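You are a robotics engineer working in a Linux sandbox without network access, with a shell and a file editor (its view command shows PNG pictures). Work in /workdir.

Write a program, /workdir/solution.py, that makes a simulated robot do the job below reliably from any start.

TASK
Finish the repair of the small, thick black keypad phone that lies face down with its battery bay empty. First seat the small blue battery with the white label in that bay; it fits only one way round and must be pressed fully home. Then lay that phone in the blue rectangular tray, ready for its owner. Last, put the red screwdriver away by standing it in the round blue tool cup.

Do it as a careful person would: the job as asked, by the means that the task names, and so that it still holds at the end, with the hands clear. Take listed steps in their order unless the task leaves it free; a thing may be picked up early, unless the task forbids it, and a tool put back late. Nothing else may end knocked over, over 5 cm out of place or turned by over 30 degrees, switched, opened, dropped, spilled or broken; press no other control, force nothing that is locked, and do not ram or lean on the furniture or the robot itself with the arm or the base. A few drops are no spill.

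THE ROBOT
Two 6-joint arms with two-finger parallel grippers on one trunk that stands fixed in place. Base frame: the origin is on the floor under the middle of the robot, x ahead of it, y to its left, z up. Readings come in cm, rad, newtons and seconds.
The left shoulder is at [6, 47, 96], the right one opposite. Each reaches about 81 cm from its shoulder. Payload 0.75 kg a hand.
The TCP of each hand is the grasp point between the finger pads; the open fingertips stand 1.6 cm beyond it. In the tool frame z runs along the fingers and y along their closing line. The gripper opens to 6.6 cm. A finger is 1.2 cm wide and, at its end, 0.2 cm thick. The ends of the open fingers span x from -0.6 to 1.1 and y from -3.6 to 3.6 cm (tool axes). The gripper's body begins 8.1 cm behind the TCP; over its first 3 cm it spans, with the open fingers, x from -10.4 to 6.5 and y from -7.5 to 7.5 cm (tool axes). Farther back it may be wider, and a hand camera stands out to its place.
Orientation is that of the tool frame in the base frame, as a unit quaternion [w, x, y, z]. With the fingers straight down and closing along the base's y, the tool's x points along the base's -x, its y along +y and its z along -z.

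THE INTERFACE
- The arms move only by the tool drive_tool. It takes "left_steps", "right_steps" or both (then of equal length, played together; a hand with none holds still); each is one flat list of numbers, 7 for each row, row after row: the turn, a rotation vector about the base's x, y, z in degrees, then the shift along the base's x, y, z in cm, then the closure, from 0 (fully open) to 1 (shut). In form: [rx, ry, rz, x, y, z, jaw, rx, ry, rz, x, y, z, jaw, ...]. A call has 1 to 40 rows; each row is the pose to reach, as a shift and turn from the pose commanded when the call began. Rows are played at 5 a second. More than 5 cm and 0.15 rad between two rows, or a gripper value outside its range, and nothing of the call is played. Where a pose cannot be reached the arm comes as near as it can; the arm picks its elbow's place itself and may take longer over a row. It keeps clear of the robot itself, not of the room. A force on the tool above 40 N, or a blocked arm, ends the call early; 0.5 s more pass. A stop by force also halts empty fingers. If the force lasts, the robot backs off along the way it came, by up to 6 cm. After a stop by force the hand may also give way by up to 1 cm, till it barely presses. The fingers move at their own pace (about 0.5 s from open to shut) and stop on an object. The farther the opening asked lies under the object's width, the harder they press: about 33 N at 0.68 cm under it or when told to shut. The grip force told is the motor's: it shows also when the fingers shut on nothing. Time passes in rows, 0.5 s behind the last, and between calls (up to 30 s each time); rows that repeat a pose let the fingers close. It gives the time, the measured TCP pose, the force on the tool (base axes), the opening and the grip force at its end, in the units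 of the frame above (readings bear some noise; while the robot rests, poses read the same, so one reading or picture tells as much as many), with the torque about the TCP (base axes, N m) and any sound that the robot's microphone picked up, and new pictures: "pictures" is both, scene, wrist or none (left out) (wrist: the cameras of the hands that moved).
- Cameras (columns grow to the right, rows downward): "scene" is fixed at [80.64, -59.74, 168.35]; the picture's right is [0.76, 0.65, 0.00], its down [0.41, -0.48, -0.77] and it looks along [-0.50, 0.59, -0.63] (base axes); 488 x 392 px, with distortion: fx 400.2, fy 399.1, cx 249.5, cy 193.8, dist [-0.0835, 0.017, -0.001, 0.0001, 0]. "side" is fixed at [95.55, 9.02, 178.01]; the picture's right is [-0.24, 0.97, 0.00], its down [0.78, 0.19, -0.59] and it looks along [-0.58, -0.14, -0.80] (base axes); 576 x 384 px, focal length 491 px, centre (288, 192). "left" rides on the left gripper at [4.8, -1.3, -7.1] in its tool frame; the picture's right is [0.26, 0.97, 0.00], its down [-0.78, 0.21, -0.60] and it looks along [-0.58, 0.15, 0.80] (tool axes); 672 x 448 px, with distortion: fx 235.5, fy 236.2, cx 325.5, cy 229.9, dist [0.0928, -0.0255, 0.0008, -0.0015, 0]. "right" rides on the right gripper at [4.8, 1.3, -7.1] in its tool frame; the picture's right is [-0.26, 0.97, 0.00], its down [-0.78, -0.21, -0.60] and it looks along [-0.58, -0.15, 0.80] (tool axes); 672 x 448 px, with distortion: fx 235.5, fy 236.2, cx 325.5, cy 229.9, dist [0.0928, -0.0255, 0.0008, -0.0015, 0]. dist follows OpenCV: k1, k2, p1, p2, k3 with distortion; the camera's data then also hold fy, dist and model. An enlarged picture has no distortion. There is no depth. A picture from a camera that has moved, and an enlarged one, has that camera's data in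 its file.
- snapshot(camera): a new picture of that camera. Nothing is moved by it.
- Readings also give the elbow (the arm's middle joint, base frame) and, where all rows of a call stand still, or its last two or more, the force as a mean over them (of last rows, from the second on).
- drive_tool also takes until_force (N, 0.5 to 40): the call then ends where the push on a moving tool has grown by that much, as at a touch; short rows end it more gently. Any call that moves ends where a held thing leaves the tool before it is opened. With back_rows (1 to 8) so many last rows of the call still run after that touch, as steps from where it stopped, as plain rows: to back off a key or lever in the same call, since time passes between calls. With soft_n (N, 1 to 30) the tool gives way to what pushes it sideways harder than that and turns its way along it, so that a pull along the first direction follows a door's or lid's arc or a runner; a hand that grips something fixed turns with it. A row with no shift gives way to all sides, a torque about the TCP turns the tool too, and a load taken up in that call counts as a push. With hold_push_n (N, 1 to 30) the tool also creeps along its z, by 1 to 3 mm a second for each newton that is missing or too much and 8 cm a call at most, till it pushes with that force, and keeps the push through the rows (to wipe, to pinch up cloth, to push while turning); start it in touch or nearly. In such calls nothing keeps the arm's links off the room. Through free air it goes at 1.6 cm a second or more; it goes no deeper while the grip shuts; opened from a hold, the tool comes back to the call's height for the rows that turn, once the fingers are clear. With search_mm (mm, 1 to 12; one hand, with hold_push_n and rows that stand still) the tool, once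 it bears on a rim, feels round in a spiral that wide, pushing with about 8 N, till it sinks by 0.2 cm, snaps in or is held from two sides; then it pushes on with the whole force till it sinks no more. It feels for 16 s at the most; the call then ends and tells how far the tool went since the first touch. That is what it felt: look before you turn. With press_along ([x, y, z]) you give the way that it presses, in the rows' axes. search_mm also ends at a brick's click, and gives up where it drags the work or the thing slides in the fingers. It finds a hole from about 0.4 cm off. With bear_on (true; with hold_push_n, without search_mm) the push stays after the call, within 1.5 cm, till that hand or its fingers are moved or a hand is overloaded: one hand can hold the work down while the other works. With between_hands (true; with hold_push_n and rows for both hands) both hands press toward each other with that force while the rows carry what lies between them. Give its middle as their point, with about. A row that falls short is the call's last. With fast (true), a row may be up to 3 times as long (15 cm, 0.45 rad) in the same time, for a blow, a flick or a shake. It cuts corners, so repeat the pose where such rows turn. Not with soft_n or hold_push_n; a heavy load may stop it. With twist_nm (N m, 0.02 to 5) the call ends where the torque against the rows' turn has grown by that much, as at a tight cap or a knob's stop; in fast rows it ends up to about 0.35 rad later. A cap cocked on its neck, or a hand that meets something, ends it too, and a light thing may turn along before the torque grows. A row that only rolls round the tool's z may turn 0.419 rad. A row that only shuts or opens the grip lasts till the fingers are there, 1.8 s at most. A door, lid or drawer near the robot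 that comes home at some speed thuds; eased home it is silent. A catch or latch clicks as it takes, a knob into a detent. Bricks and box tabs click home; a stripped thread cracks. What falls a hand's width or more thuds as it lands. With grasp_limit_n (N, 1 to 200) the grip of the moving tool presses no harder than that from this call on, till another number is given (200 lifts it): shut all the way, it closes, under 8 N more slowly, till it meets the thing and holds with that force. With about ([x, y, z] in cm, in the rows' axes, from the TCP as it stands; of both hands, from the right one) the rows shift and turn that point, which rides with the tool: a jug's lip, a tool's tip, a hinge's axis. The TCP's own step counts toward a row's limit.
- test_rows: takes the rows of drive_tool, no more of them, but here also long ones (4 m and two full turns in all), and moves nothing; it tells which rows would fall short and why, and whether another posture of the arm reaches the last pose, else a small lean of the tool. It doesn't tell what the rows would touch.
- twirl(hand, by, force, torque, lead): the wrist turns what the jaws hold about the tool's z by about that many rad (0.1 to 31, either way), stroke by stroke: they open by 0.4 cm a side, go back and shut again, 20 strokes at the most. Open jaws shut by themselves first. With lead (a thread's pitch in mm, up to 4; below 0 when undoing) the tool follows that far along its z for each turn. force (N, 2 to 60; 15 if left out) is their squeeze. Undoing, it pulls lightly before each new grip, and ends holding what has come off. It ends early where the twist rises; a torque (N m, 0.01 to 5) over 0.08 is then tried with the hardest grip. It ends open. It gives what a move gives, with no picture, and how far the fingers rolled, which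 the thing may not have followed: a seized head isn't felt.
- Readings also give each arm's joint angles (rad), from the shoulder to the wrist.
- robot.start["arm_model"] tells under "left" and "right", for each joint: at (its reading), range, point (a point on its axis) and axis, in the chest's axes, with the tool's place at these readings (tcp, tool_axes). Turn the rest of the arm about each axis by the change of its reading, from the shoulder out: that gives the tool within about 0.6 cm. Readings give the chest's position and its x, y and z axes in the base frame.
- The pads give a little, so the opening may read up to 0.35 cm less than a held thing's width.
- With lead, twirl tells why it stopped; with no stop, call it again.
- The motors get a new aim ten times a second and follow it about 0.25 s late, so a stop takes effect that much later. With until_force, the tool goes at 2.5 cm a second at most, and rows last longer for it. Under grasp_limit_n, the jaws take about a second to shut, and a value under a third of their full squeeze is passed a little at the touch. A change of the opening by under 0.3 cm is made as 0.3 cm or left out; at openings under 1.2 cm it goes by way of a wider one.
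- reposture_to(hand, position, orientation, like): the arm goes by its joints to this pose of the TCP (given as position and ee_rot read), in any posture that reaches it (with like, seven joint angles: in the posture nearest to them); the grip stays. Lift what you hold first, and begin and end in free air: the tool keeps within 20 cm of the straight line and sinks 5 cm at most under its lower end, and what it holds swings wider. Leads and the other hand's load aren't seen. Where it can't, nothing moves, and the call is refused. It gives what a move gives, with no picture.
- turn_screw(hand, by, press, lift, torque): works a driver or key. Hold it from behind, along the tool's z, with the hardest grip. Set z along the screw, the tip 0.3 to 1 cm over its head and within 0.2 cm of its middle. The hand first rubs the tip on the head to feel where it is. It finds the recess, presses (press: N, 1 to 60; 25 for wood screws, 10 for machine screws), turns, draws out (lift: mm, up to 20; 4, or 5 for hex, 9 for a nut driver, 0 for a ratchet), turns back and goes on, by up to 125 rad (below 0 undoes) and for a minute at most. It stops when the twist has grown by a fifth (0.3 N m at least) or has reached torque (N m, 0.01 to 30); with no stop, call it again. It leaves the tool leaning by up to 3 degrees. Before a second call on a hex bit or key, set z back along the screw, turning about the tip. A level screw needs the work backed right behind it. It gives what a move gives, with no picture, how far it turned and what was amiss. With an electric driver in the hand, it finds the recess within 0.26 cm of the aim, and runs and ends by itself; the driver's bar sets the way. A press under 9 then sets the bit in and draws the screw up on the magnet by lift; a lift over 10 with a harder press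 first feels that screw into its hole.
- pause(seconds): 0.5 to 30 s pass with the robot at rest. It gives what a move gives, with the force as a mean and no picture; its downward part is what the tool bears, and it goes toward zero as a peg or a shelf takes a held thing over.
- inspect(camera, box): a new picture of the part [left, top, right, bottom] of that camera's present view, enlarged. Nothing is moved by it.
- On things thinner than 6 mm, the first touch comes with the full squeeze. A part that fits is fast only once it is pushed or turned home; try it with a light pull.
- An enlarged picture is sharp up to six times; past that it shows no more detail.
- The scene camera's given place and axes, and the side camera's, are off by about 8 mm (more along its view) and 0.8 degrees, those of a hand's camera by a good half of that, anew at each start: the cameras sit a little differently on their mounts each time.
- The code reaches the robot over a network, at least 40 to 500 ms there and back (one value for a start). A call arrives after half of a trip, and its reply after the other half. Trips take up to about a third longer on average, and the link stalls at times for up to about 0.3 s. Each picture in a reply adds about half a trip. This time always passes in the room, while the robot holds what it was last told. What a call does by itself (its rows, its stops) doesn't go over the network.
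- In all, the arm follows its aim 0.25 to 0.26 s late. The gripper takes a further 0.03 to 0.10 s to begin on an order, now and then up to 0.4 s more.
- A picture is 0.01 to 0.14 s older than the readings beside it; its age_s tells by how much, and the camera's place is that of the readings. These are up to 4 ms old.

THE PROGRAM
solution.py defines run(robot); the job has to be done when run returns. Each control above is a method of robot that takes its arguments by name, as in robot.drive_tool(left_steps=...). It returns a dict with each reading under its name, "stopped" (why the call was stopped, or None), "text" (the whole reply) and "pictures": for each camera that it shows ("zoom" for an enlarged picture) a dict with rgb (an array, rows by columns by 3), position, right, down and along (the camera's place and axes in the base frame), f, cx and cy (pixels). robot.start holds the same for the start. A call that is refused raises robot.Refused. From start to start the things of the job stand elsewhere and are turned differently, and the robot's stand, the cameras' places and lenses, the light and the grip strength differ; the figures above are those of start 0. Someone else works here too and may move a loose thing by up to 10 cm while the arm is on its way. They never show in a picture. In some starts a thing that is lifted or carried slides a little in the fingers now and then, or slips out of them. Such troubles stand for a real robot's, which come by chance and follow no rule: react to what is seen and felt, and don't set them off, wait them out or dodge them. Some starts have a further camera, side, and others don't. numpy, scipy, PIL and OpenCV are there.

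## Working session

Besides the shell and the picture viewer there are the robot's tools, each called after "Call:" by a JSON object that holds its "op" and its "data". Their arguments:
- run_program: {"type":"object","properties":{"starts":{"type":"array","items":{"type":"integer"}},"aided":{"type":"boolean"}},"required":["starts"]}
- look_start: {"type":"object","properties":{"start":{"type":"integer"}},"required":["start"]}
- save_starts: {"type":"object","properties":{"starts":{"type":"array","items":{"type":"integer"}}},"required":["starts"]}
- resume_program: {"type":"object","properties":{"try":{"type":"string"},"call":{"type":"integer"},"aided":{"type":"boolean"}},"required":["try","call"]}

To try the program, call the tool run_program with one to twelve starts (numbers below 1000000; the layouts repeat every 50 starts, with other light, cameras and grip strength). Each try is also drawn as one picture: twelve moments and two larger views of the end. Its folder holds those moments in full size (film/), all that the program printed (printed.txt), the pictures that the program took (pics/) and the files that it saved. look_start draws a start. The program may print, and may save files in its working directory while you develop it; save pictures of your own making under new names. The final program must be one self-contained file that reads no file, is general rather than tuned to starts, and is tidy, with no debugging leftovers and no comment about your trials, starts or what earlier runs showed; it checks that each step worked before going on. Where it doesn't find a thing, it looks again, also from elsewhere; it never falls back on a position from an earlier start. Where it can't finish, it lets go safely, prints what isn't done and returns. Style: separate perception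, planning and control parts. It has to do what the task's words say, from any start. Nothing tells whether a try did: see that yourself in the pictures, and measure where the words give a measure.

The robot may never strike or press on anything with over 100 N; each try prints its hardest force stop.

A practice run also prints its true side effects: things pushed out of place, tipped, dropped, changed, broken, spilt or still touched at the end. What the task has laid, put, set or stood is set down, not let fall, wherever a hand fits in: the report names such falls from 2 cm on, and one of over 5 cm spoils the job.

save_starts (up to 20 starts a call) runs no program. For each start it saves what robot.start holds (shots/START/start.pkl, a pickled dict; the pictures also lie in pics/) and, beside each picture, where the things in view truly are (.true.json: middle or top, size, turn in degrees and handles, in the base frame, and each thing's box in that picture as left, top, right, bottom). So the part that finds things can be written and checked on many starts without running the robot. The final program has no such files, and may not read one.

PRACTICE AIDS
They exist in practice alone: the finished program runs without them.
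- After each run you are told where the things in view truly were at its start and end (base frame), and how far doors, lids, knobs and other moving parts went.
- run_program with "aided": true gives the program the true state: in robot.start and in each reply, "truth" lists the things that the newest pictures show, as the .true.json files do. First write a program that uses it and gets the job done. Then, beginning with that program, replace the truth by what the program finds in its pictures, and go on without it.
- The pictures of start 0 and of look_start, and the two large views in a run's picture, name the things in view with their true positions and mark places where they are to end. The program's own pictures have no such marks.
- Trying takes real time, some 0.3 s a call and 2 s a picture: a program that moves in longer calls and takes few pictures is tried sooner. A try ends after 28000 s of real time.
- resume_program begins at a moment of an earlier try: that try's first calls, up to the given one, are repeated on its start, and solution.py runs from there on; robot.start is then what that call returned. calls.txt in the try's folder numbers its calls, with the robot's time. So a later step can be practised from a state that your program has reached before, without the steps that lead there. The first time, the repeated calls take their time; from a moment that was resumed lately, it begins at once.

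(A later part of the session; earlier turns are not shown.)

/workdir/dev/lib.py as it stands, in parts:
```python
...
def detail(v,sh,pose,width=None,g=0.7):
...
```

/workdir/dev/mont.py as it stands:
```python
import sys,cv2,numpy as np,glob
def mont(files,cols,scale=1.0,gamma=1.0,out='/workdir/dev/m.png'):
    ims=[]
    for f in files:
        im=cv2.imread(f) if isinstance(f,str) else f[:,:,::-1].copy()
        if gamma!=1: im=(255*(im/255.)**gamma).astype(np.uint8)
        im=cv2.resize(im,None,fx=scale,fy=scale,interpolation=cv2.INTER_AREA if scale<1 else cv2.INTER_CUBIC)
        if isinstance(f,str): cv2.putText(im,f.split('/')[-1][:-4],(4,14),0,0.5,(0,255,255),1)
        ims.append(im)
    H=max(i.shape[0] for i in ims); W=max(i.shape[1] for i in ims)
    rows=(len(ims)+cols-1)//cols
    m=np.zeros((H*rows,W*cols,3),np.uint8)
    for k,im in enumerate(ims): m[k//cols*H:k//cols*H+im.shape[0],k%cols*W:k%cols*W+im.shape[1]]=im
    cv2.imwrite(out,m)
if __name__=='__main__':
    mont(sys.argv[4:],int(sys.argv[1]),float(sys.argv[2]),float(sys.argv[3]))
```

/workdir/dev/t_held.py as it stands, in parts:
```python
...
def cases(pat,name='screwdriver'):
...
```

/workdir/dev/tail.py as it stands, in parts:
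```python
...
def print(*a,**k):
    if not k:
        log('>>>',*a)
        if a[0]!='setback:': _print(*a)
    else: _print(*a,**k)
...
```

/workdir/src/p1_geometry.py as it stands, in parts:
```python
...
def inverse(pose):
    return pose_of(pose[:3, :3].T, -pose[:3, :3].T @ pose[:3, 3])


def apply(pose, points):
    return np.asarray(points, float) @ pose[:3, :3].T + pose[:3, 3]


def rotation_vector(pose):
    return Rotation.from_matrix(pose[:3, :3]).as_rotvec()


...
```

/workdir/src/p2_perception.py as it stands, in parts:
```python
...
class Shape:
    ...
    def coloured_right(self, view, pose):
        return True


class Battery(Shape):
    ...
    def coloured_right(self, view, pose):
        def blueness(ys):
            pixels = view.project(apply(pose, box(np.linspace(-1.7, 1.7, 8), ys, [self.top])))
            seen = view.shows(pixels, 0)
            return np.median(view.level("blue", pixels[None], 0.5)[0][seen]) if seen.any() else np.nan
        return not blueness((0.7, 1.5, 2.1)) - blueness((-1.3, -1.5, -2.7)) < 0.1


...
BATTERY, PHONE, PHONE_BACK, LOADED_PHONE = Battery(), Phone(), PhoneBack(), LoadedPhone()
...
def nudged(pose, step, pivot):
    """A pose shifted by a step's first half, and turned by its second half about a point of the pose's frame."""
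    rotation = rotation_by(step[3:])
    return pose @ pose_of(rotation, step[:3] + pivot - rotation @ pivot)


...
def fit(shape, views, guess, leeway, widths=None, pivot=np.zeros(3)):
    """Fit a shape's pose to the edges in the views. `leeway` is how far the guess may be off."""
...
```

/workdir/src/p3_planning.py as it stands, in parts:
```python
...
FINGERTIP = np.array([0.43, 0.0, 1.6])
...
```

View /workdir/dev/m.png

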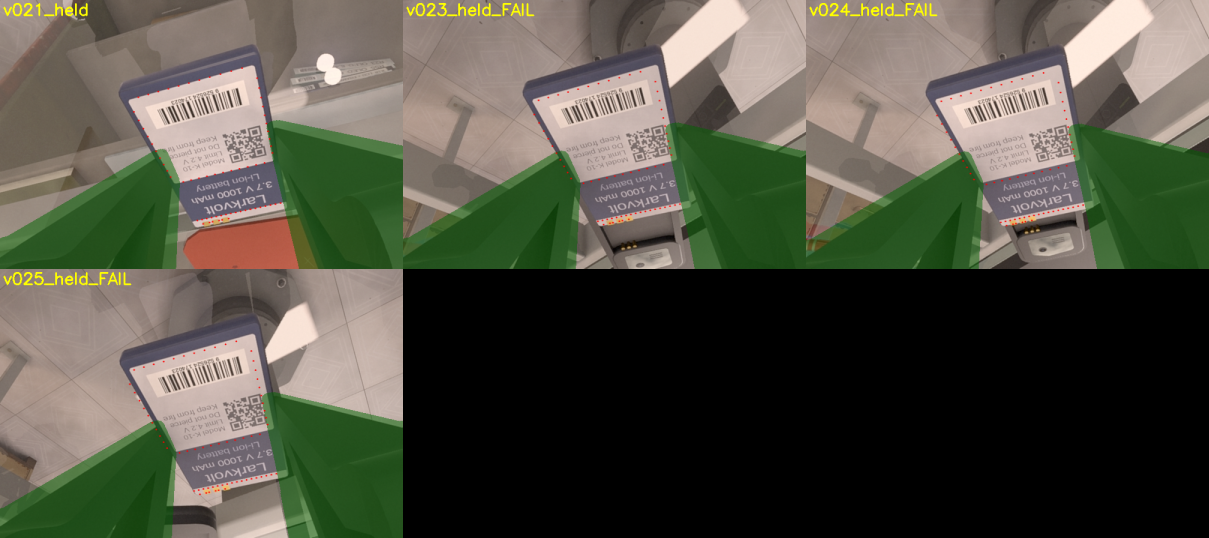

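```bash
cd /workdir; cat src/p2_perception.py | head -330
```

```text
# ---------------------------------------------------------------- perception: pictures

class View:
    """A picture with its camera. `hidden` marks the pixels that something near covers."""

    def __init__(self, picture, correction=np.eye(4)):
        self.rgb = np.asarray(picture["rgb"], np.float32)
        self.size = np.array(self.rgb.shape[1::-1])
        self.focal = np.array([picture["f"], picture.get("fy", picture["f"])])
        self.centre = np.array([picture["cx"], picture["cy"]]) - 0.5
        self.distortion = np.array(picture.get("dist", np.zeros(5)), float)
        axes = np.column_stack([picture["right"], picture["down"], picture["along"]])
        self.pose = correction @ pose_of(Rotation.from_matrix(axes).as_matrix(), picture["position"])
        self.hidden = np.zeros(self.rgb.shape[:2], np.uint8)
        self._images = {}

    @property
    def eye(self):
        return self.pose[:3, 3]

    def project(self, points):
        local = apply(inverse(self.pose), points)
        plane = np.clip(local[..., :2] / np.maximum(local[..., 2:], 1e-3), -20, 20)
        x, y = plane[..., 0], plane[..., 1]
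        k1, k2, p1, p2, k3 = self.distortion
        square = np.minimum(x * x + y * y, 3.0)
        gain = 1 + square * (k1 + square * (k2 + square * k3))
        bent = np.stack([x * gain + 2 * p1 * x * y + p2 * (square + 2 * x * x),
                         y * gain + 2 * p2 * x * y + p1 * (square + 2 * y * y)], -1)
        return bent * self.focal + self.centre

    def shows(self, pixels, border=3):
        inside = np.all((pixels >= border) & (pixels <= self.size - 1 - border), axis=-1)
        index = np.clip(np.round(pixels), 0, self.size - 1).astype(int)
        return inside & (self.hidden[index[..., 1], index[..., 0]] == 0)

    def hide(self, points, margin=0.15):
        """Mark what lies behind the convex hull of these points as hidden."""
        points = points[apply(inverse(self.pose), points)[:, 2] > 0.5]
        if len(points) > 2:
            hull = cv2.convexHull(np.round(self.project(points)).astype(np.int32))
            cv2.fillPoly(self.hidden, [hull], 1)
            cv2.polylines(self.hidden, [hull], True, 1, int(2 * margin * self.scale(points)) + 1)

    def scale(self, points):
        """Pixels to the cm at these points."""
        return self.focal[0] / max(np.median(apply(inverse(self.pose), points)[..., 2]), 2.0)

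    def image(self, channel, blur):
        """The picture's brightness, redness or blueness, blurred by so many pixels."""
        blur = round(2 * blur) / 2
        if (channel, blur) not in self._images:
            weights = {"light": (0.4, 0.45, 0.15), "red": (1, -1.7, 0.7), "blue": (-1, 0, 1)}[channel]
            plain = self.rgb @ np.float32(weights)
            self._images[channel, blur] = cv2.GaussianBlur(plain, (0, 0), blur) if blur else plain
        return self._images[channel, blur]

    def sample(self, channel, pixels, blur):
        pixels = pixels.astype(np.float32)
        return cv2.remap(self.image(channel, blur), pixels[..., 0], pixels[..., 1], cv2.INTER_LINEAR,
                         borderMode=cv2.BORDER_REPLICATE)

    def level(self, channel, pixels, blur):
        """A channel on a scale that depends little on the exposure."""
        light = self.sample("light", pixels, blur)
        if channel == "light":
            return np.log(np.maximum(light, 0) + 15)
        return np.clip(self.sample(channel, pixels, blur) / (light + 15), 0, 1)


# ---------------------------------------------------------------- perception: shapes

def line(a, b, polarity, spacing=0.3):
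    """Edge samples, a row each: point, direction, polarity (1: higher on the left, 0: either)."""
    a, b = np.array(a, float), np.array(b, float)
    count = max(1, int(round(np.linalg.norm(b - a) / spacing)))
    points = a + np.outer((np.arange(count) + 0.5) / count, b - a)
    return np.column_stack([points, np.tile(unit(b - a), (count, 1)), np.full(count, polarity)])


def chain(corners, polarity, spacing=0.3):
    return np.vstack([line(a, b, polarity, spacing) for a, b in zip(corners, np.roll(corners, -1, 0))])


def ring(x, y, z, radius, count):
    angles = np.arange(count) * 2 * np.pi / count
    return np.column_stack([x + radius * np.cos(angles), y + radius * np.sin(angles), np.full(count, z)])


def box(xs, ys, zs):
    return np.array(list(itertools.product(xs, ys, zs)), float)


def silhouette(corners, eye, spacing):
    """The outline of a convex body that stands out from its background."""
    along = unit(corners.mean(0) - eye)
    right = unit(np.cross(along, (0.3, 0.9, 0.31)))
    rays = corners - eye
    flat = np.column_stack([rays @ right, rays @ np.cross(right, along)]) / np.maximum(rays @ along, 0.1)[:, None]
    return chain(corners[cv2.convexHull(np.float32(flat * 1000), returnPoints=False)[:, 0]], 1, spacing)


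def within(x, y, half_width, low, high, radius=0.0):
    """Which points lie in a rectangle with rounded corners."""
    dx = np.maximum(np.abs(x) - half_width + radius, 0)
    dy = np.maximum(np.abs(y - (low + high) / 2) - (high - low) / 2 + radius, 0)
    return np.hypot(dx, dy) <= radius


class Shape:
    """What a thing looks like. Its origin is under its middle, z is up and y runs along it.

    `paint` gives the look from above for the coarse search (NaN: unknown), in the planes `layers`;
    `edges` gives the edges seen from a point, for the fine fit.
    """
    channel = "light"
    rest_height = 0.0
    may_lean = True
    rounding = 0.0
    wall = np.inf
    yaws = np.radians(np.arange(0, 360, 8))
    grain = 0.2
    contrast = 0.15
    proposals = 5
    least_match = 0.45
    least_support = 0.6
    least_seen = 0.2
    search_widths = (0.5, 0.3, 0.2, 0.12, 0.06, 0.04)

    def coloured_right(self, view, pose):
        return True


class Battery(Shape):
    """The contacts are at +y, beside the blue part of the label."""
    name = "battery"
    corners = box((-1.95, 1.95), (-3.2, 3.2), (0, 0.5))
    layers = (0.5,)
    top = 0.5
    least_support = 0.75

    def paint(self, x, y):
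        white = within(x, y, 1.78, -2.93, 0.5) | (y > 2.76)
        print_ = within(x + 0.97, y, 0.6, -1.0, 0.2) | within(x, y, 1.2, -2.4, -1.85)
        return np.where(within(x, y, 1.95, -3.2, 3.2), white - 0.45 * print_, np.nan)

    def edges(self, eye):
        z = self.top
        edges = [line((-1.6, -2.93, z), (1.6, -2.93, z), 1), line((1.78, -2.7, z), (1.78, 0.3, z), 1),
                 line((1.6, 0.505, z), (-1.6, 0.505, z), 1), line((-1.78, 0.3, z), (-1.78, -2.7, z), 1),
                 line((-1.8, 2.757, z), (1.8, 2.757, z), 1, 0.2)]
        for x in (0.6, 1.004, 1.408):
            edges += [line((x - 0.138, 2.95, z), (x - 0.138, 3.13, z), 1), line((x + 0.138, 2.95, z), (x + 0.138, 3.13, z), -1)]
        return np.vstack(edges)

    def coloured_right(self, view, pose):
        def blueness(ys):
            pixels = view.project(apply(pose, box(np.linspace(-1.7, 1.7, 8), ys, [self.top])))
            seen = view.shows(pixels, 0)
            return np.median(view.level("blue", pixels[None], 0.5)[0][seen]) if seen.any() else np.nan
        return not blueness((0.7, 1.5, 2.1)) - blueness((-1.3, -1.5, -2.7)) < 0.1


class Phone(Shape):
    """The camera hump with its silver plate is at +y; the bay's pins stand against the hump."""
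    name = "phone"
    corners = box((-2.6, 2.6), (-6.1, 6.1), (0, 1.42))
    layers = (1.5,)
    rim, floor, hump = 1.41, 0.91, 1.56
    bay_half_width, bay_foot = 2.15, -4.94
    seat = shift(0, -1.48, 0.87)
    plate = np.array([(-1.5, 2.59), (1.5, 2.59), (1.6, 4.7), (0.4, 5.3), (-1.6, 5.0)])
    lens = (0.7, 4.19)
    rounding = 1.0
    contrast = 0.1
    proposals = 20
    least_support = 0.7

    def paint(self, x, y):
        following = np.roll(self.plate, -1, 0)
        on_plate = np.all([(b[0] - a[0]) * (y - a[1]) >= (b[1] - a[1]) * (x - a[0]) for a, b in zip(self.plate, following)], 0)
        bright = on_plate & (np.hypot(x - self.lens[0], y - self.lens[1]) > 0.32)
        bay = within(x, y, self.bay_half_width, self.bay_foot, 1.9)
        return np.where(within(x, y, 2.55, -6.05, 6.05, 1.0) & ~bay, bright, np.nan)

    def body_edges(self, eye):
        z = self.hump
        edges = [line((-1.25, 2.59, z), (1.25, 2.59, z), 1, 0.2), line((1.51, 2.8, z), (1.595, 4.5, z), 1, 0.2),
                 line((1.4, 4.8, z), (0.55, 5.22, z), 1, 0.2), line((0.2, 5.27, z), (-1.3, 5.04, z), 1, 0.2),
                 line((-1.58, 4.7, z), (-1.5, 2.8, z), 1, 0.2), chain(ring(*self.lens, z + 0.035, 0.325, 10), -1)]
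        for side in (-1, 1):
            if side * eye[0] < 2.6:
                edges.append(line((side * 2.6, -4.8, self.rim), (side * 2.6, 4.8, self.rim), 0, 0.5))
            if side * eye[1] < 6.1:
                y, top = (6.0, z) if side * (6.1 - eye[1]) > 0.67 * eye[2] > 0 else (side * 6.1, self.rim)
                edges.append(line((-1.5, y, top), (1.5, y, top), 0, 0.5))
        return edges

    def edges(self, eye):
        edges = self.body_edges(eye)
        for side in (-1, 1):
            x = side * self.bay_half_width
            if self.bay_half_width - side * eye[0] > 0.15 * eye[2]:
                edges += [line((x, -4.6, self.rim), (x, 1.5, self.rim), -side, 0.5), line((x, -4.6, self.floor), (x, 1.2, self.floor), side, 0.7)]
        if eye[1] - self.bay_foot > 0.15 * eye[2]:
            edges += [line((-1.8, self.bay_foot, self.rim), (1.8, self.bay_foot, self.rim), -1, 0.5),
                      line((-1.6, self.bay_foot, self.floor), (1.6, self.bay_foot, self.floor), 1, 0.7)]
        return np.vstack(edges)

    def coloured_right(self, view, pose):
        pixels = view.project(apply(pose, box((-1.2, 0.0, 1.2), (2.2, 3.2, 5.0), [self.hump])))[None]
        return np.median(view.level("red", pixels, 0.5) + view.level("blue", pixels, 0.5)) < 0.35


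class PhoneBack(Phone):
    """The phone without its bay, for when something may lie on that."""

    def edges(self, eye):
        return np.vstack(self.body_edges(eye))


class LoadedPhone(Phone):
    """The phone with the battery in its bay. The battery has play along the bay, so only its lengthwise edges count."""
    name = "phone with its battery"

    def edges(self, eye):
        battery = BATTERY.edges(eye)
        battery[:, :3] = apply(self.seat, battery[:, :3])
        return np.vstack(self.body_edges(eye) + [battery[(battery[:, 4] != 0) & (battery[:, 1] < 0)]])


class Tray(Shape):
    name = "tray"
    corners = np.vstack([ring(*centre, 0.5, 12) for centre in box((-4.5, 4.5), (-6.5, 6.5), (0, 3.5))])
    rounding = 0.5
    layers = (0.0, 3.5)
    channel = "blue"
    yaws = np.radians(np.arange(0, 180, 10))
    grain = 0.5
    search_widths = (1.5, 1.0, 0.5, 0.3, 0.15, 0.1)
    floor = wall = 0.25
    may_lean = False
    least_match, least_support = 0.4, 0.65

    def paint(self, x, y):
        return np.where(within(x, y, 7.5, -9.5, 9.5) & ~within(x, y, 3.0, -5.5, 5.5), within(x, y, 5.0, -7.0, 7.0), np.nan)

    def edges(self, eye):
        return silhouette(self.corners, eye, 0.6)

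    def coloured_right(self, view, pose):
        return filled(self, view, pose, chain(box((-4.5, 4.5), (-6.5, 6.5), [3.2])[[0, 1, 3, 2]], 0, 1.5)[:, :3], 0.4)


class Cup(Shape):
    name = "cup"
    radius = rounding = 3.81
    height, floor, wall = 8.5, 0.8, 0.4
    corners = np.vstack([ring(0, 0, 0, 3.61, 40), ring(0, 0, height, radius, 40)])
    layers = (0.0, 4.25, 8.5)
    channel = "blue"
    yaws = (0.0,)
    grain = 0.4
    contrast = 0.06
    may_lean = False
    least_match, least_support, least_seen = 0.35, 0.7, 0.58
    search_widths = (1.5, 1.0, 0.5, 0.3, 0.2, 0.15)

    def paint(self, x, y):
        return np.where(np.hypot(x, y) < 6.0, np.hypot(x, y) < self.radius, np.nan)

    def edges(self, eye):
        return silhouette(self.corners, eye, 0.6)

    def coloured_right(self, view, pose):
        return filled(self, view, pose, np.vstack([ring(0, 0, z, 2.6, 8) for z in (1, 4, 7.5)]), 0.2)


class Screwdriver(Shape):
    """The origin is on its axis. From the tip at +y: steel, a red hexagon with silver rings, a knurl, a wider cap."""
    name = "screwdriver"
    tip = 5.15
    corners = box((-0.6, 0.6), (-6.35, tip), (-0.5, 0.6))
    rest_height = 0.5
    layers = (0.0,)
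    channel = "red"
    yaws = np.radians(np.arange(0, 360, 6))
    rings = -1.78 + 0.7 * np.arange(5)
    cap = np.vstack([ring(0, 0, y, r, 12)[:, [0, 2, 1]] for y, r in ((-5.15, 0.35), (-5.7, 0.63), (-6.35, 0.63))])
    least_support = 0.67
    search_widths = (0.6, 0.4, 0.25, 0.15, 0.12)

    def paint(self, x, y):
        red = within(x, y, 0.5, -5.2, 2.1) | within(x, y, 0.7, -6.35, -5.4)
        return np.where(within(x, y, 1.8, -7.6, 4.5), red, np.nan)

    def edges(self, eye):
        up = unit(eye * (1, 0, 1))
        right = np.cross((0, 1, 0), up)

        def side(y0, y1, offset, spacing):
            return line(offset * right + (0, y0, 0), offset * right + (0, y1, 0), np.sign(offset), spacing)

        def across(y, polarity, spacing):
            return line(0.44 * up + 0.24 * right + (0, y, 0), 0.44 * up - 0.24 * right + (0, y, 0), polarity, spacing)

        cap = silhouette(self.cap, eye, 0.2)
        edges = [across(2.11, 1, 0.06), cap[cap[:, 1] < -5.5]]
        for sign in (-1, 1):
            edges.append(side(-4.3, -2.1, sign * 0.44, 0.25))
            edges += [side(y + 0.15, y + 0.55, sign * 0.49, 0.2) for y in self.rings] + [side(1.7, 2.0, sign * 0.49, 0.15)]
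            edges += [across(y - sign * 0.055, sign, 0.24) for y in self.rings]
        return np.vstack(edges)

    def coloured_right(self, view, pose):
        red = box([0], (*np.arange(-6.2, -5.5, 0.15), -4, -3.5, -3, -2.5, *(self.rings + 0.35)), [0])
        return filled(self, view, pose, red, 0.3) and not filled(self, view, pose, box([0], (3.0, 3.3, 3.6), [0]), 0.3)


def filled(shape, view, pose, points, least):
    """Whether most of these points of a shape show its colour."""
    pixels = view.project(apply(pose, points))
    levels = view.level(shape.channel, pixels[None], 0.5)[0][view.shows(pixels, 0)]
    return len(levels) > 0 and np.mean(levels > least) > 0.7


class Fingers(Shape):
    """The outline of the fully open fingers in the tool frame; it tells how the hand's camera sits."""
    contrast = 0.08
    search_widths = (0.5, 0.3, 0.15, 0.08)
```

```bash
cd /workdir; cat src/p2_perception.py | sed -n 331,660p
```

```text
    corners = box((-0.8, 1.6), (-4.3, 4.3), (-1.0, 1.6))

    def edges(self, eye):
        edges = []
        for side in (-1, 1):
            ridge, back, flare, end = (0.989, -0.12, 0.089, 1.66) if side * eye[1] > 0 else (0.955, -0.095, 0.208, 1.62)
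            y = side * 3.3
            edges += [line((ridge + 0.056, side * 3.367, 1.35), (ridge + 0.492, side * 4.098, -0.6), side, 0.13),
                      line((0.1, y, end), (0.75, y, end), side, 0.07),
                      line((back - 0.25 * flare, y, 1.35), (back - 2.5 * flare, y, -0.9), -side, 0.14)]
        return np.vstack(edges)


BATTERY, PHONE, PHONE_BACK, LOADED_PHONE = Battery(), Phone(), PhoneBack(), LoadedPhone()
TRAY, CUP, SCREWDRIVER, FINGERS = Tray(), Cup(), Screwdriver(), Fingers()


# ---------------------------------------------------------------- perception: search and fit

@dataclass
class Sighting:
    pose: np.ndarray
    support: float
    seen: float
    match: float = 0.0

    @property
    def evidence(self):
        """Edges that are found count for a sighting, edges that are missed against it, hidden ones not at all."""
        return self.seen * (self.support - 0.4)


def propose(shape, view, area, lift):
    """Likely flat poses in an area (x0, x1, y0, y1), by masked correlation in top views of the picture."""
    reach = np.linalg.norm(shape.corners[:, :2], axis=1).max() + 2.5
    half = int(reach / shape.grain)
    xs = np.arange(area[0] - half * shape.grain, area[1] + reach, shape.grain)
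    ys = np.arange(area[2] - half * shape.grain, area[3] + reach, shape.grain)
    size = [fft.next_fast_len(len(axis), True) for axis in (xs, ys)]
    tops = []
    for height in shape.layers:
        points = np.stack(np.broadcast_arrays(xs[:, None], ys, COUNTER_Z + shape.rest_height + lift + height), -1)
        pixels = view.project(points)
        valid = np.float32(view.shows(pixels, 0))
        if not valid.any():
            return []
        level = view.level(shape.channel, pixels, 0.4 * shape.grain * view.scale(points[valid > 0]))
        level = (level - level[valid > 0].mean()) * valid
        tops.append([fft.rfft2(layer, size) for layer in (valid, level, level * level)])

    def correlate(spectrum, kernel):
        return fft.irfft2(spectrum * kernel, size)[:len(xs) - 2 * half, :len(ys) - 2 * half]

    offsets = np.arange(-half, half + 1) * shape.grain
    scores = []
    for yaw in shape.yaws:
        cos, sin = np.cos(yaw), np.sin(yaw)
        paint = shape.paint(cos * offsets[:, None] + sin * offsets, cos * offsets - sin * offsets[:, None])
        mask = np.float32(~np.isnan(paint))
        paint = np.float32(np.nan_to_num(paint - np.nanmean(paint)))
        ones, plain, square = (np.conj(fft.rfft2(layer, size)) for layer in (mask, paint, paint * paint))
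        score = 0
        for valid, level, level_square in tops:
            pixels = np.maximum(correlate(valid, ones), 1)
            level_sum, paint_sum = correlate(level, ones), correlate(valid, plain)
            level_spread = np.maximum(correlate(level_square, ones) - level_sum ** 2 / pixels, 0) + pixels * 0.08 ** 2
            paint_spread = np.maximum(correlate(valid, square) - paint_sum ** 2 / pixels, 0.7 * np.sum(paint * paint))
            shared = correlate(level, plain) - level_sum * paint_sum / pixels
            score = score + shared / np.sqrt(level_spread * paint_spread) * (pixels > 0.5 * mask.sum())
        scores.append(score / len(tops))
    scores = np.array(scores)
    peaks = np.argwhere((scores == ndimage.maximum_filter(scores, (5, 9, 9), mode=("wrap", "nearest", "nearest")))
                        & (scores > shape.least_match))
    peaks = sorted(map(tuple, peaks), key=lambda peak: -scores[peak])[:shape.proposals]
    return [(flat_pose(xs[i + half], ys[j + half], shape.yaws[k]) @ shift(z=shape.rest_height + lift), float(scores[k, i, j]))
            for k, i, j in peaks]


def share_seen(edges, seen):
    """How much of a shape's edges is seen; it takes both lengthwise and crosswise ones."""
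    lengthwise = np.abs(edges[:, 4]) > np.abs(edges[:, 3])
    if lengthwise.all() or not lengthwise.any():
        return seen.mean(-1)
    return np.sqrt(seen[..., lengthwise].mean(-1) * seen[..., ~lengthwise].mean(-1))


def measure_edges(shape, view, pose, width):
    """For the visible edge samples: their points, picture normals, nearest edge pixels and whether one was found."""
    edges = shape.edges(apply(inverse(pose), view.eye))
    points = apply(pose, edges[:, :3])
    pixels = view.project(points)
    seen = view.shows(pixels)
    if seen.sum() < 8:
        return None
    share = share_seen(edges, seen)
    edges, pixels, points = edges[seen], pixels[seen], points[seen]
    tangents = unit(view.project(points + 0.01 * edges[:, 3:6] @ pose[:3, :3].T) - pixels)
    normals = tangents[:, ::-1] * (1, -1)
    scale = view.scale(points)
    radius = max(2.0, width * scale)
    blur = max(0.5, radius / 5)
    steps = np.linspace(-radius, radius, 25)
    across = pixels[:, None] + steps[:, None] * normals[:, None]
    slope = 0
    for along in np.linspace(-0.08, 0.08, 5) * scale:
        centre = across + along * tangents[:, None]
        offset = max(1.0, blur) * normals[:, None]
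        slope = slope + (view.sample(shape.channel, centre + offset, blur) - view.sample(shape.channel, centre - offset, blur)) / 5
    polarity = edges[:, 6:]
    slope = np.where(polarity == 0, np.abs(slope), slope * polarity)
    inner = slope[:, 1:-1]
    crests = np.where((inner >= slope[:, :-2]) & (inner >= slope[:, 2:]), inner, 0)
    best = np.argmax(crests * np.exp(-(steps[1:-1] / radius) ** 2), axis=1)
    rows = np.arange(len(best))
    before, peak, after = slope[rows, best], slope[rows, best + 1], slope[rows, best + 2]
    between = np.clip(0.5 * (before - after) / np.minimum(before - 2 * peak + after, -1e-6), -0.5, 0.5)
    targets = pixels + (steps[best + 1] + between * (steps[1] - steps[0]))[:, None] * normals
    found = crests[rows, best] > shape.contrast * (view.sample("light", targets[None], blur)[0] + 10)
    return edges[:, :3], normals, targets, found & view.shows(targets, 1), radius, share


def nudged(pose, step, pivot):
    """A pose shifted by a step's first half, and turned by its second half about a point of the pose's frame."""
    rotation = rotation_by(step[3:])
    return pose @ pose_of(rotation, step[:3] + pivot - rotation @ pivot)


LYING, LEANING = (3, 3, 1, 0.07, 0.07, 0.3), (3, 3, 2, 0.3, 0.3, 0.3)


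def fit(shape, views, guess, leeway, widths=None, pivot=np.zeros(3)):
    """Fit a shape's pose to the edges in the views. `leeway` is how far the guess may be off."""
    step, leeway = np.zeros(6), np.array(leeway, float)
    for width in np.repeat(widths or shape.search_widths, 2):
        measured = [(view, measure_edges(shape, view, nudged(guess, step, pivot), width)) for view in views]
        measured = [(view, *edges) for view, edges in measured if edges]
        if not measured:
            return Sighting(guess, 0.0, 0.0)

        def misses(step):
            pose = nudged(guess, step, pivot)
            return np.concatenate([np.sum((view.project(apply(pose, points)) - targets) * normals, axis=1) / radius
                                   for view, points, normals, targets, _, radius, _ in measured])

        found = np.concatenate([edges[4] for edges in measured])
        miss = misses(step)
        slopes = np.column_stack([(misses(step + 1e-4 * axis) - miss) / 1e-4 for axis in np.eye(6)])
        change = np.zeros(6)
        for softness in (0.6, 0.4, 0.25, 0.15):
            weights = found / (1 + ((miss + slopes @ change) / softness) ** 2) ** 2 / 0.5 ** 2
            normal = slopes.T @ (slopes * weights[:, None]) + np.diag(leeway ** -2)
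            change = -np.linalg.solve(normal, slopes.T @ (weights * miss) + step / leeway ** 2)
        step = step + change
    support = np.mean(found & (np.abs(misses(step)) < 0.45))
    return Sighting(nudged(guess, step, pivot), float(support), max(edges[6] for edges in measured))


def search(shape, view, area, lift=0.0):
    """The sightings of a shape about so far over an area of the counter, the best first. Off the counter it may lean."""
    if shape is LOADED_PHONE:
        guesses = [(sighting.pose @ inverse(PHONE.seat), sighting.match)
                   for sighting in search(BATTERY, view, area, lift + PHONE.seat[2, 3])]
    else:
        guesses = propose(shape, view, area, lift)
    sightings = []
    for guess, match in guesses:
        sighting = fit(shape, [view], guess, LEANING if lift > 1 else LYING)
        sighting.match = match
        if shape.coloured_right(view, sighting.pose):
            sightings.append(sighting)
    return sorted(sightings, key=lambda sighting: -sighting.evidence - sighting.match)


def scan(shape, view, guess, distance, angle):
    """The few poses near a guess, shifted across the view and turned in their plane, whose edges match the picture best."""
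    grain = shape.search_widths[2]
    edges = shape.edges(apply(inverse(guess), view.eye))
    steps = grain * np.arange(-int(distance / grain), int(distance / grain) + 1)
    offsets = box(steps, steps, [0]) @ view.pose[:3, :3].T
    reach = np.linalg.norm(edges[:, :2], axis=1).max()
    yaws = grain / reach * np.arange(-int(angle * reach / grain), int(angle * reach / grain) + 1)
    scores = []
    for yaw in yaws:
        pose = guess @ turn("z", yaw)
        points = apply(pose, edges[:, :3]) + offsets[:, None]
        pixels = view.project(points)
        blur = max(0.5, 0.4 * grain * view.scale(points[len(offsets) // 2]))
        sideways = 1.5 * blur * unit(view.project(points + 0.01 * edges[:, 3:6] @ pose[:3, :3].T) - pixels)[..., ::-1] * (1, -1)
        slope = view.sample(shape.channel, pixels + sideways, blur) - view.sample(shape.channel, pixels - sideways, blur)
        slope = np.where(edges[:, 6] == 0, np.abs(slope), slope * edges[:, 6]) / (view.sample("light", pixels, blur) + 10)
        scores.append(np.mean(view.shows(pixels) * (np.clip(slope / (3 * shape.contrast), 0, 1) - 0.2), axis=1))
    scores = np.reshape(scores, (len(yaws), len(steps), len(steps)))
    peaks = sorted(map(tuple, np.argwhere(scores == ndimage.maximum_filter(scores, 3))), key=lambda peak: -scores[peak])
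    return [shift(*offsets[i * len(steps) + j]) @ guess @ turn("z", yaws[k]) for k, i, j in peaks[:4]]


def laid_flat(shape, pose):
    return flat_pose(*pose[:2, 3], yaw_of(pose)) @ shift(z=shape.rest_height)


def around(pose, distance):
    x, y = pose[:2, 3]
    return x - distance, x + distance, y - distance, y + distance


def like(shape, pose, other):
    """Of the poses in which a thing looks the same, the one that is nearest to another."""
    if shape is CUP:
        return pose @ turn("z", -turned(pose, other))
    return pose @ turn("z", np.pi) if shape is TRAY and abs(turned(pose, other)) > np.pi / 2 else pose


def has_moved(shape, pose, before, distance=3.5):
    return apart(pose, before) > distance or abs(turned(like(shape, pose, before), before)) > 0.19


def convincing(shape, view, sightings, doubt):
    """The sightings that convince. The less is seen and the less is known of the place, the better the edges have to match."""
    for sighting in sightings:
        needed = shape.least_support + 0.3 * min(doubt, 1) * max(0.8 - sighting.seen, 0)
        if sighting.seen > shape.least_seen and sighting.support >= needed and shape.coloured_right(view, sighting.pose):
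            yield sighting


def best_of(sightings):
    """The best of some sightings, or None. Earlier ones are preferred, and a very good one is taken at once."""
    best = None
    for sighting in sightings:
        if best is None or sighting.evidence > best.evidence + 0.02:
            best = sighting
        if best.support > 0.9 and best.seen > 0.6:
            break
    return best


def in_plain_view(shape, view, sighting):
    """Whether most of a thing is seen, and a flat one not edge on."""
    from_above = unit(apply(inverse(sighting.pose), view.eye))[2] > 0.35
    return sighting.seen > 0.5 and (from_above or shape in (CUP, SCREWDRIVER))


def recognise(shape, view, guess, doubt):
    """A convincing sighting of a thing that is expected within `doubt` of a pose, or None."""
    angle = 0.02 + 0.03 * doubt
    leeway = (doubt + 0.3, doubt + 0.3, 0.2 + 0.4 * doubt, angle, angle, 3 * angle)

    def sightings():
        yield fit(shape, [view], guess, leeway)
        for farther in (0, -1, 1) if doubt >= 1 else (0,):
            middle = shift(*farther * view.pose[:3, 2]) @ guess
            for start in [middle] + scan(shape, view, middle, doubt + 0.6, 0.0 if shape is CUP else 2 * angle):
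                yield fit(shape, [view], start, leeway, shape.search_widths[2:])
        if doubt >= 1:
            yield from search(shape, view, around(guess, doubt + 2.0), guess[2, 3] - COUNTER_Z - shape.rest_height)

    def leaning():
        for pitch, roll in ((0, 0), (0.3, 0), (-0.3, 0), (0, 0.4), (0, -0.4)) if shape.may_lean and doubt >= 1 else ():
            yield fit(shape, [view], guess @ turn("x", pitch) @ turn("y", roll), LEANING)

    return best_of(convincing(shape, view, sightings(), doubt)) or best_of(convincing(shape, view, leaning(), doubt))


def recognise_held(shape, view, guess, pivot):
    """A convincing sighting of a thing in the fingers, which may have slid, sunk or swung about a point of it; or None."""
    slides = [(along, 0) for along in (0, 0.35, -0.35, 0.75, -0.75, 1.2, -1.2)] + [(0, -0.5), (0, -1.0)]
    starts = (nudged(guess, np.array([0, *slide, swing, 0, 0]), pivot) for swing in (0, 0.2, -0.2, 0.4, -0.4, 0.6, -0.6) for slide in slides)
    sightings = (fit(shape, [view], start, (0.25, 0.5, 0.35, 0.17, 0.04, 0.04), shape.search_widths[1:], pivot) for start in starts)
    if shape is SCREWDRIVER:
        # It is seen through the gap between the fingers, and how much of it they hide is not known.
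        view.hidden[:] = 0
        return best_of(sighting for sighting in sightings if sighting.support > 0.3 and sighting.seen > 0.5)
    return best_of(convincing(shape, view, sightings, 1.0))


def against_seat(things):
    """The battery's pose in the frame of its seat."""
    return inverse(things[PHONE] @ PHONE.seat) @ things[BATTERY]


def over_bay(offset):
    """Whether a battery at this pose against its seat lies the right way round, with most of it over the bay."""
    return abs(offset[0, 3]) < 1.2 and abs(offset[1, 3]) < 0.6 and abs(turned(offset, np.eye(4))) < 0.4


def covers_plate(offset):
    """Whether a battery at this pose against its seat may hide the plate that the phone is known by."""
    return apply(PHONE.seat @ offset, BATTERY.corners)[:, 1].max() > 2.4


def in_bay(offset):
    """Whether a battery at this pose against its seat lies within the bay, ready to be pressed."""
    return np.linalg.norm(offset[:2, 3]) < 0.25 and abs(turned(offset, np.eye(4))) < 0.07 and offset[2, 3] < 0.33


def is_home(offset, before, snap_heard):
    """Whether a pressed battery is fully home, from its poses against its seat now and before the press."""
    if snap_heard:
        return tilt_of(offset) < 0.06 and (offset[2, 3] < 0.11 or before[2, 3] - offset[2, 3] > 0.07)
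    return tilt_of(offset) < 0.03 and offset[2, 3] < 0.035


def in_tray(things):
    """Whether the phone lies flat on the tray's floor."""
    pose = inverse(things[TRAY]) @ things[LOADED_PHONE]
    return abs(pose[0, 3]) < 3.0 and abs(pose[1, 3]) < 1.6 and pose[2, 3] < 1.0 and tilt_of(pose) < 0.1


def red_in_cup(view, cup):
    """The area of red within the cup's mouth, in cm^2."""
    steps = np.arange(-3.3, 3.35, 0.1)
    points = box(steps, steps, [CUP.height])
    pixels = view.project(apply(cup, points[np.hypot(*points[:, :2].T) < 3.3]))
    return 0.01 * np.sum((view.level("red", pixels[None], 0.5)[0] > 0.4) & view.shows(pixels, 0))


def find_fingers(views):
    """Where the open fingers truly are in views given in the tool frame."""
    starts = [(0, 0, 0), *box((-0.4, 0.4), (-0.4, 0.4), (-0.5, 0.5))]
    loose = [fit(FINGERS, views, shift(*start), (1.2, 1.2, 1.2, 0.006, 0.006, 0.006)) for start in starts]
    best = max(loose, key=lambda sighting: sighting.support)
    return fit(FINGERS, views, best.pose, (1, 1, 1, 0.004, 0.004, 0.004), (0.15, 0.08, 0.06))
```

```bash
cd /workdir/dev; cat sv.py | head -40; cat t_held2.py | head -50
```

```text
# sv.py RUNPREFIX cols scale n1 n2 ... | pattern
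from lib import *
run=glob.glob('/workdir/runs/%s*'%sys.argv[1])[0]; ims=[]
for a in sys.argv[4:]:
    if '-' in a: lo,hi=map(int,a.split('-')); fs=sum([glob.glob(run+'/v%03d_*.pkl'%i) for i in range(lo,hi+1)],[])
    else: fs=sorted(glob.glob(run+('/v%03d_*.pkl'%int(a) if a.isdigit() else '/v*%s*.pkl'%a)))
    for f in fs:
        v,it=loadv(f); im=overlay(v,it[:1]); cv2.putText(im,os.path.basename(f)[:-4],(5,25),0,0.9,(255,255,0),2); ims.append(im)
mont(ims,int(sys.argv[2]),float(sys.argv[3]))
from t_held import *
import lib
for n,v,g,tool,op,plan in cases(sys.argv[1],sys.argv[2]):
    sh={'scr':SCREWDRIVER,'bat':BATTERY}.get(plan.split()[0][:3]) or (LOADED_PHONE if 'with' in plan else PHONE)
    key=re.search(r'tilt -?\d+',plan).group(0)+plan.split('cam')[1][:3]
    pivot=apply(inverse(g)@tool,FINGERTIP)*(0,1,0); t0=time.time()
    s=recognise_held(sh,v,g,pivot)
    old=loadv(glob.glob('/workdir/runs/'+n+'*')[0])[1][0][1]
    def desc(p):
        d=inverse(g@shift(*pivot))@p@shift(*pivot); return np.r_[d[:3,3],np.degrees(rotation_vector(d))[[0,2]]]
    if s is None: print(n,key,'NONE',desc(old)); continue
    if sh is SCREWDRIVER and (abs(desc(s.pose)[3])>5 or abs(desc(s.pose)[1])>0.35) or sh is not SCREWDRIVER and (gap(s.pose,old)[0]>0.06 or gap(s.pose,old)[1]>0.015): print(n,key,'%.2f %.2f'%(s.support,s.seen),desc(s.pose),'old',desc(old),'%.1fs'%(time.time()-t0))
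```

```bash
cd /workdir/dev; cat lib.py | head -40; cat t_held.py | head -30; cat > t_h3.py <<'E'
from t_held import *
for n,v,g,tool,op,plan in cases('030_start156','v02[3-5]'):
    pivot=apply(inverse(g)@tool,FINGERTIP)*(0,1,0)
    print(n,plan,pivot)
    for along in (0,.35,-.35):
        s=fit(BATTERY,[v],nudged(g,np.array([0,along,0,0,0,0]),pivot),(0.25, 0.5, 0.35, 0.17, 0.04, 0.04), BATTERY.search_widths[1:], pivot)
        d=inverse(g)@s.pose
        print(s.support,s.seen,BATTERY.coloured_right(v,s.pose),d[:3,3],np.degrees(rotation_vector(d)))
E
python t_h3.py
```

```text
import glob
for f in sorted(glob.glob('/workdir/src/p*.py')): exec(compile(open(f).read(),f,'exec'))
import pickle, json, os, sys, time
from mont import mont
np.set_printoptions(suppress=True,precision=2,linewidth=170)
def overlay(view,items,g=0.7):
    im=(255*(view.rgb/255.)**g).astype(np.uint8).copy()
    im[view.hidden>0]=im[view.hidden>0]//2+np.uint8([0,50,0])
    for (shape,pose),c in zip(items,[(255,0,0),(255,255,0),(0,255,0),(0,255,255),(255,0,255)]*9):
        e=shape.edges(apply(inverse(pose),view.eye))
        for u in view.project(apply(pose,e[:,:3])):
            if abs(u).max()<3000: cv2.circle(im,(int(u[0]*16),int(u[1]*16)),12,c,-1,cv2.LINE_AA,4)
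    return im
NAMES={'battery':'blue battery','phone':'keypad phone','tray':'blue parts tray','cup':'blue tool cup','screwdriver':'red screwdriver'}
def true_pose(t,shape):
    t=t.get(NAMES[shape.name])
    return None if t is None else flat_pose(*t['centre'][:2],np.radians(t['yaw']))@shift(z=shape.rest_height)
SH={s.name:s for s in (BATTERY,PHONE,LOADED_PHONE,TRAY,CUP,SCREWDRIVER)}
def loadv(f):
    rgb,d,items=pickle.load(open(f,'rb')); v=View.__new__(View); v.__dict__.update(d); v.rgb=np.float32(rgb); v._images={}
    return v,[(SH[n],p) for n,p in items]
def P6(p): return np.r_[p[:3,3],np.degrees(rotation_vector(p))]
SH={type(s).__name__:s for s in (BATTERY,PHONE,PHONE_BACK,LOADED_PHONE,TRAY,CUP,SCREWDRIVER)}
def loadv(f):
    rgb,d,items,tr=pickle.load(open(f,'rb')); v=View.__new__(View); v.__dict__.update(d); v.rgb=np.float32(cv2.imdecode(rgb,-1)); v.hidden=cv2.imdecode(v.hidden,-1); v._images={}; v.truth=tr
    return v,[(SH[n],p) for n,p in items]
def detail(v,sh,pose,width=None,g=0.7):
    im=(255*(v.rgb/255.)**g).astype(np.uint8).copy(); im[v.hidden>0]=im[v.hidden>0]//2+np.uint8([0,50,0])
    m=measure_edges(sh,v,pose,width or sh.search_widths[-1])
    if m is None: return im
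    pts,nor,tg,found,rad=m[:5]; px=v.project(apply(pose,pts)); miss=np.sum((px-tg)*nor,1)/rad
    for u,f,mm in zip(px,found,miss):
        c=(0,255,0) if f and abs(mm)<0.45 else (255,160,0) if f else (255,0,0)
        cv2.circle(im,(int(u[0]*16),int(u[1]*16)),24,c,-1,cv2.LINE_AA,4)
    return im
from lib import *
import re
def cases(pat,name='screwdriver'):
    for run in sorted(glob.glob('/workdir/runs/'+pat)):
        if not os.path.exists(run+'/log.txt'): continue
        L=open(run+'/log.txt').read().split('\n'); side=None; plan=''
        fing=[np.array(l.split('[')[1].rstrip(']').split(),float) for l in L if ' fingers 0' in l or ' fingers 1' in l]
        if len(fing)!=2: continue
        mounts=dict(zip(('left','right'),fing)); op=0.7
        for l in L:
            m=re.search(r'travel (left|right)',l)
            if m: side=m.group(1)
            if 'PLAN' in l: plan=l.split('PLAN')[1]
            if 'GRIP' in l: op=float(l.split('GRIP')[1])
            m=re.search(r'(v\d+_held\w*)',l)
            if m and name in plan:
                v,it=loadv(run+'/'+m.group(1)+'.pkl')
                if name not in it[0][0].name: continue
                j=json.load(open('/workdir/start0/pics/000_%s.json'%side)) if 0 else None
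                s=1 if side=='left' else -1
                cam=pose_of(Rotation.from_matrix(np.column_stack([(0.259*s,0.966,0),(-0.776,0.208*s,-0.596),(-0.576,0.154*s,0.803)])).as_matrix(),(4.8,-1.3*s,-7.1))
                f=mounts[side]; mount=inverse(pose_of(rotation_by(np.radians(f[3:])),f[:3]))
                tool=v.pose@inverse(mount@cam)
                yield run[14:]+'/'+m.group(1)[:4],v,it[1][1],tool,op,plan
if __name__=='__main__':
    ims=[]; seen=set()
    for n,v,g,tool,op,plan in cases(sys.argv[1]):
        key=re.search(r'tilt -?\d+',plan).group(0)+plan.split('cam')[1][:3]
        if key in seen and len(sys.argv)<3: continue
        seen.add(key)
```

```bash
cd /workdir/dev; cat > t_h3.py <<'E'
from t_held import *
ims=[]
for n,v,g,tool,op,plan in cases('030_start156','battery'):
    if n[-3:] not in('023','024','025'): continue
    pivot=apply(inverse(g)@tool,FINGERTIP)*(0,1,0)
    print(n,plan,pivot)
    for along,dz in ((0,0),(.35,0),(-.35,0),(0,-.5)):
        s=fit(BATTERY,[v],nudged(g,np.array([0,along,dz,0,0,0]),pivot),(0.25, 0.5, 0.35, 0.17, 0.04, 0.04), BATTERY.search_widths[1:], pivot)
        d=inverse(g)@s.pose
        print('%.2f %.2f'%(s.support,s.seen),BATTERY.coloured_right(v,s.pose),d[:3,3],np.degrees(rotation_vector(d)))
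        if along==-.35: ims.append(detail(v,BATTERY,s.pose))
mont(ims,3,0.8)
E
python t_h3.py
```

```text
030_start156/v023  battery right cost 0.2 y 0.0 tilt 12 roll 0 cam -1 goal tilt 12 [-0.    0.24 -0.  ]
0.89 0.82 False [-0.16 -0.09  0.01] [-0.21  0.01  0.07]
0.89 0.82 False [-0.16 -0.09  0.01] [-0.2   0.01  0.08]
0.61 0.82 False [-0.16 -0.36  0.12] [2.85 0.06 0.12]
0.58 0.82 False [-0.13 -0.19 -0.25] [-6.41 -0.77 -0.34]
030_start156/v024  battery right cost 0.2 y 0.0 tilt 12 roll 0 cam -1 goal tilt 12 [-0.    0.23 -0.  ]
0.89 0.82 False [-0.16 -0.09 -0.04] [-0.23 -0.04  0.07]
0.89 0.82 False [-0.16 -0.09 -0.04] [-0.22 -0.06  0.07]
0.61 0.87 False [-0.16 -0.36  0.07] [ 2.82 -0.    0.09]
0.89 0.82 False [-0.16 -0.09 -0.04] [-0.21 -0.07  0.05]
030_start156/v025  battery right cost 0.2 y 0.0 tilt 12 roll 0 cam -1 goal tilt 12 [-0.    0.25 -0.  ]
0.89 0.82 False [-0.19 -0.07 -0.02] [-0.18 -0.01  0.07]
0.89 0.82 False [-0.19 -0.07 -0.03] [-0.17 -0.01  0.06]
0.59 0.84 False [-0.19 -0.35  0.08] [2.86 0.03 0.08]
0.89 0.82 False [-0.19 -0.07 -0.03] [-0.16 -0.03  0.06]
```

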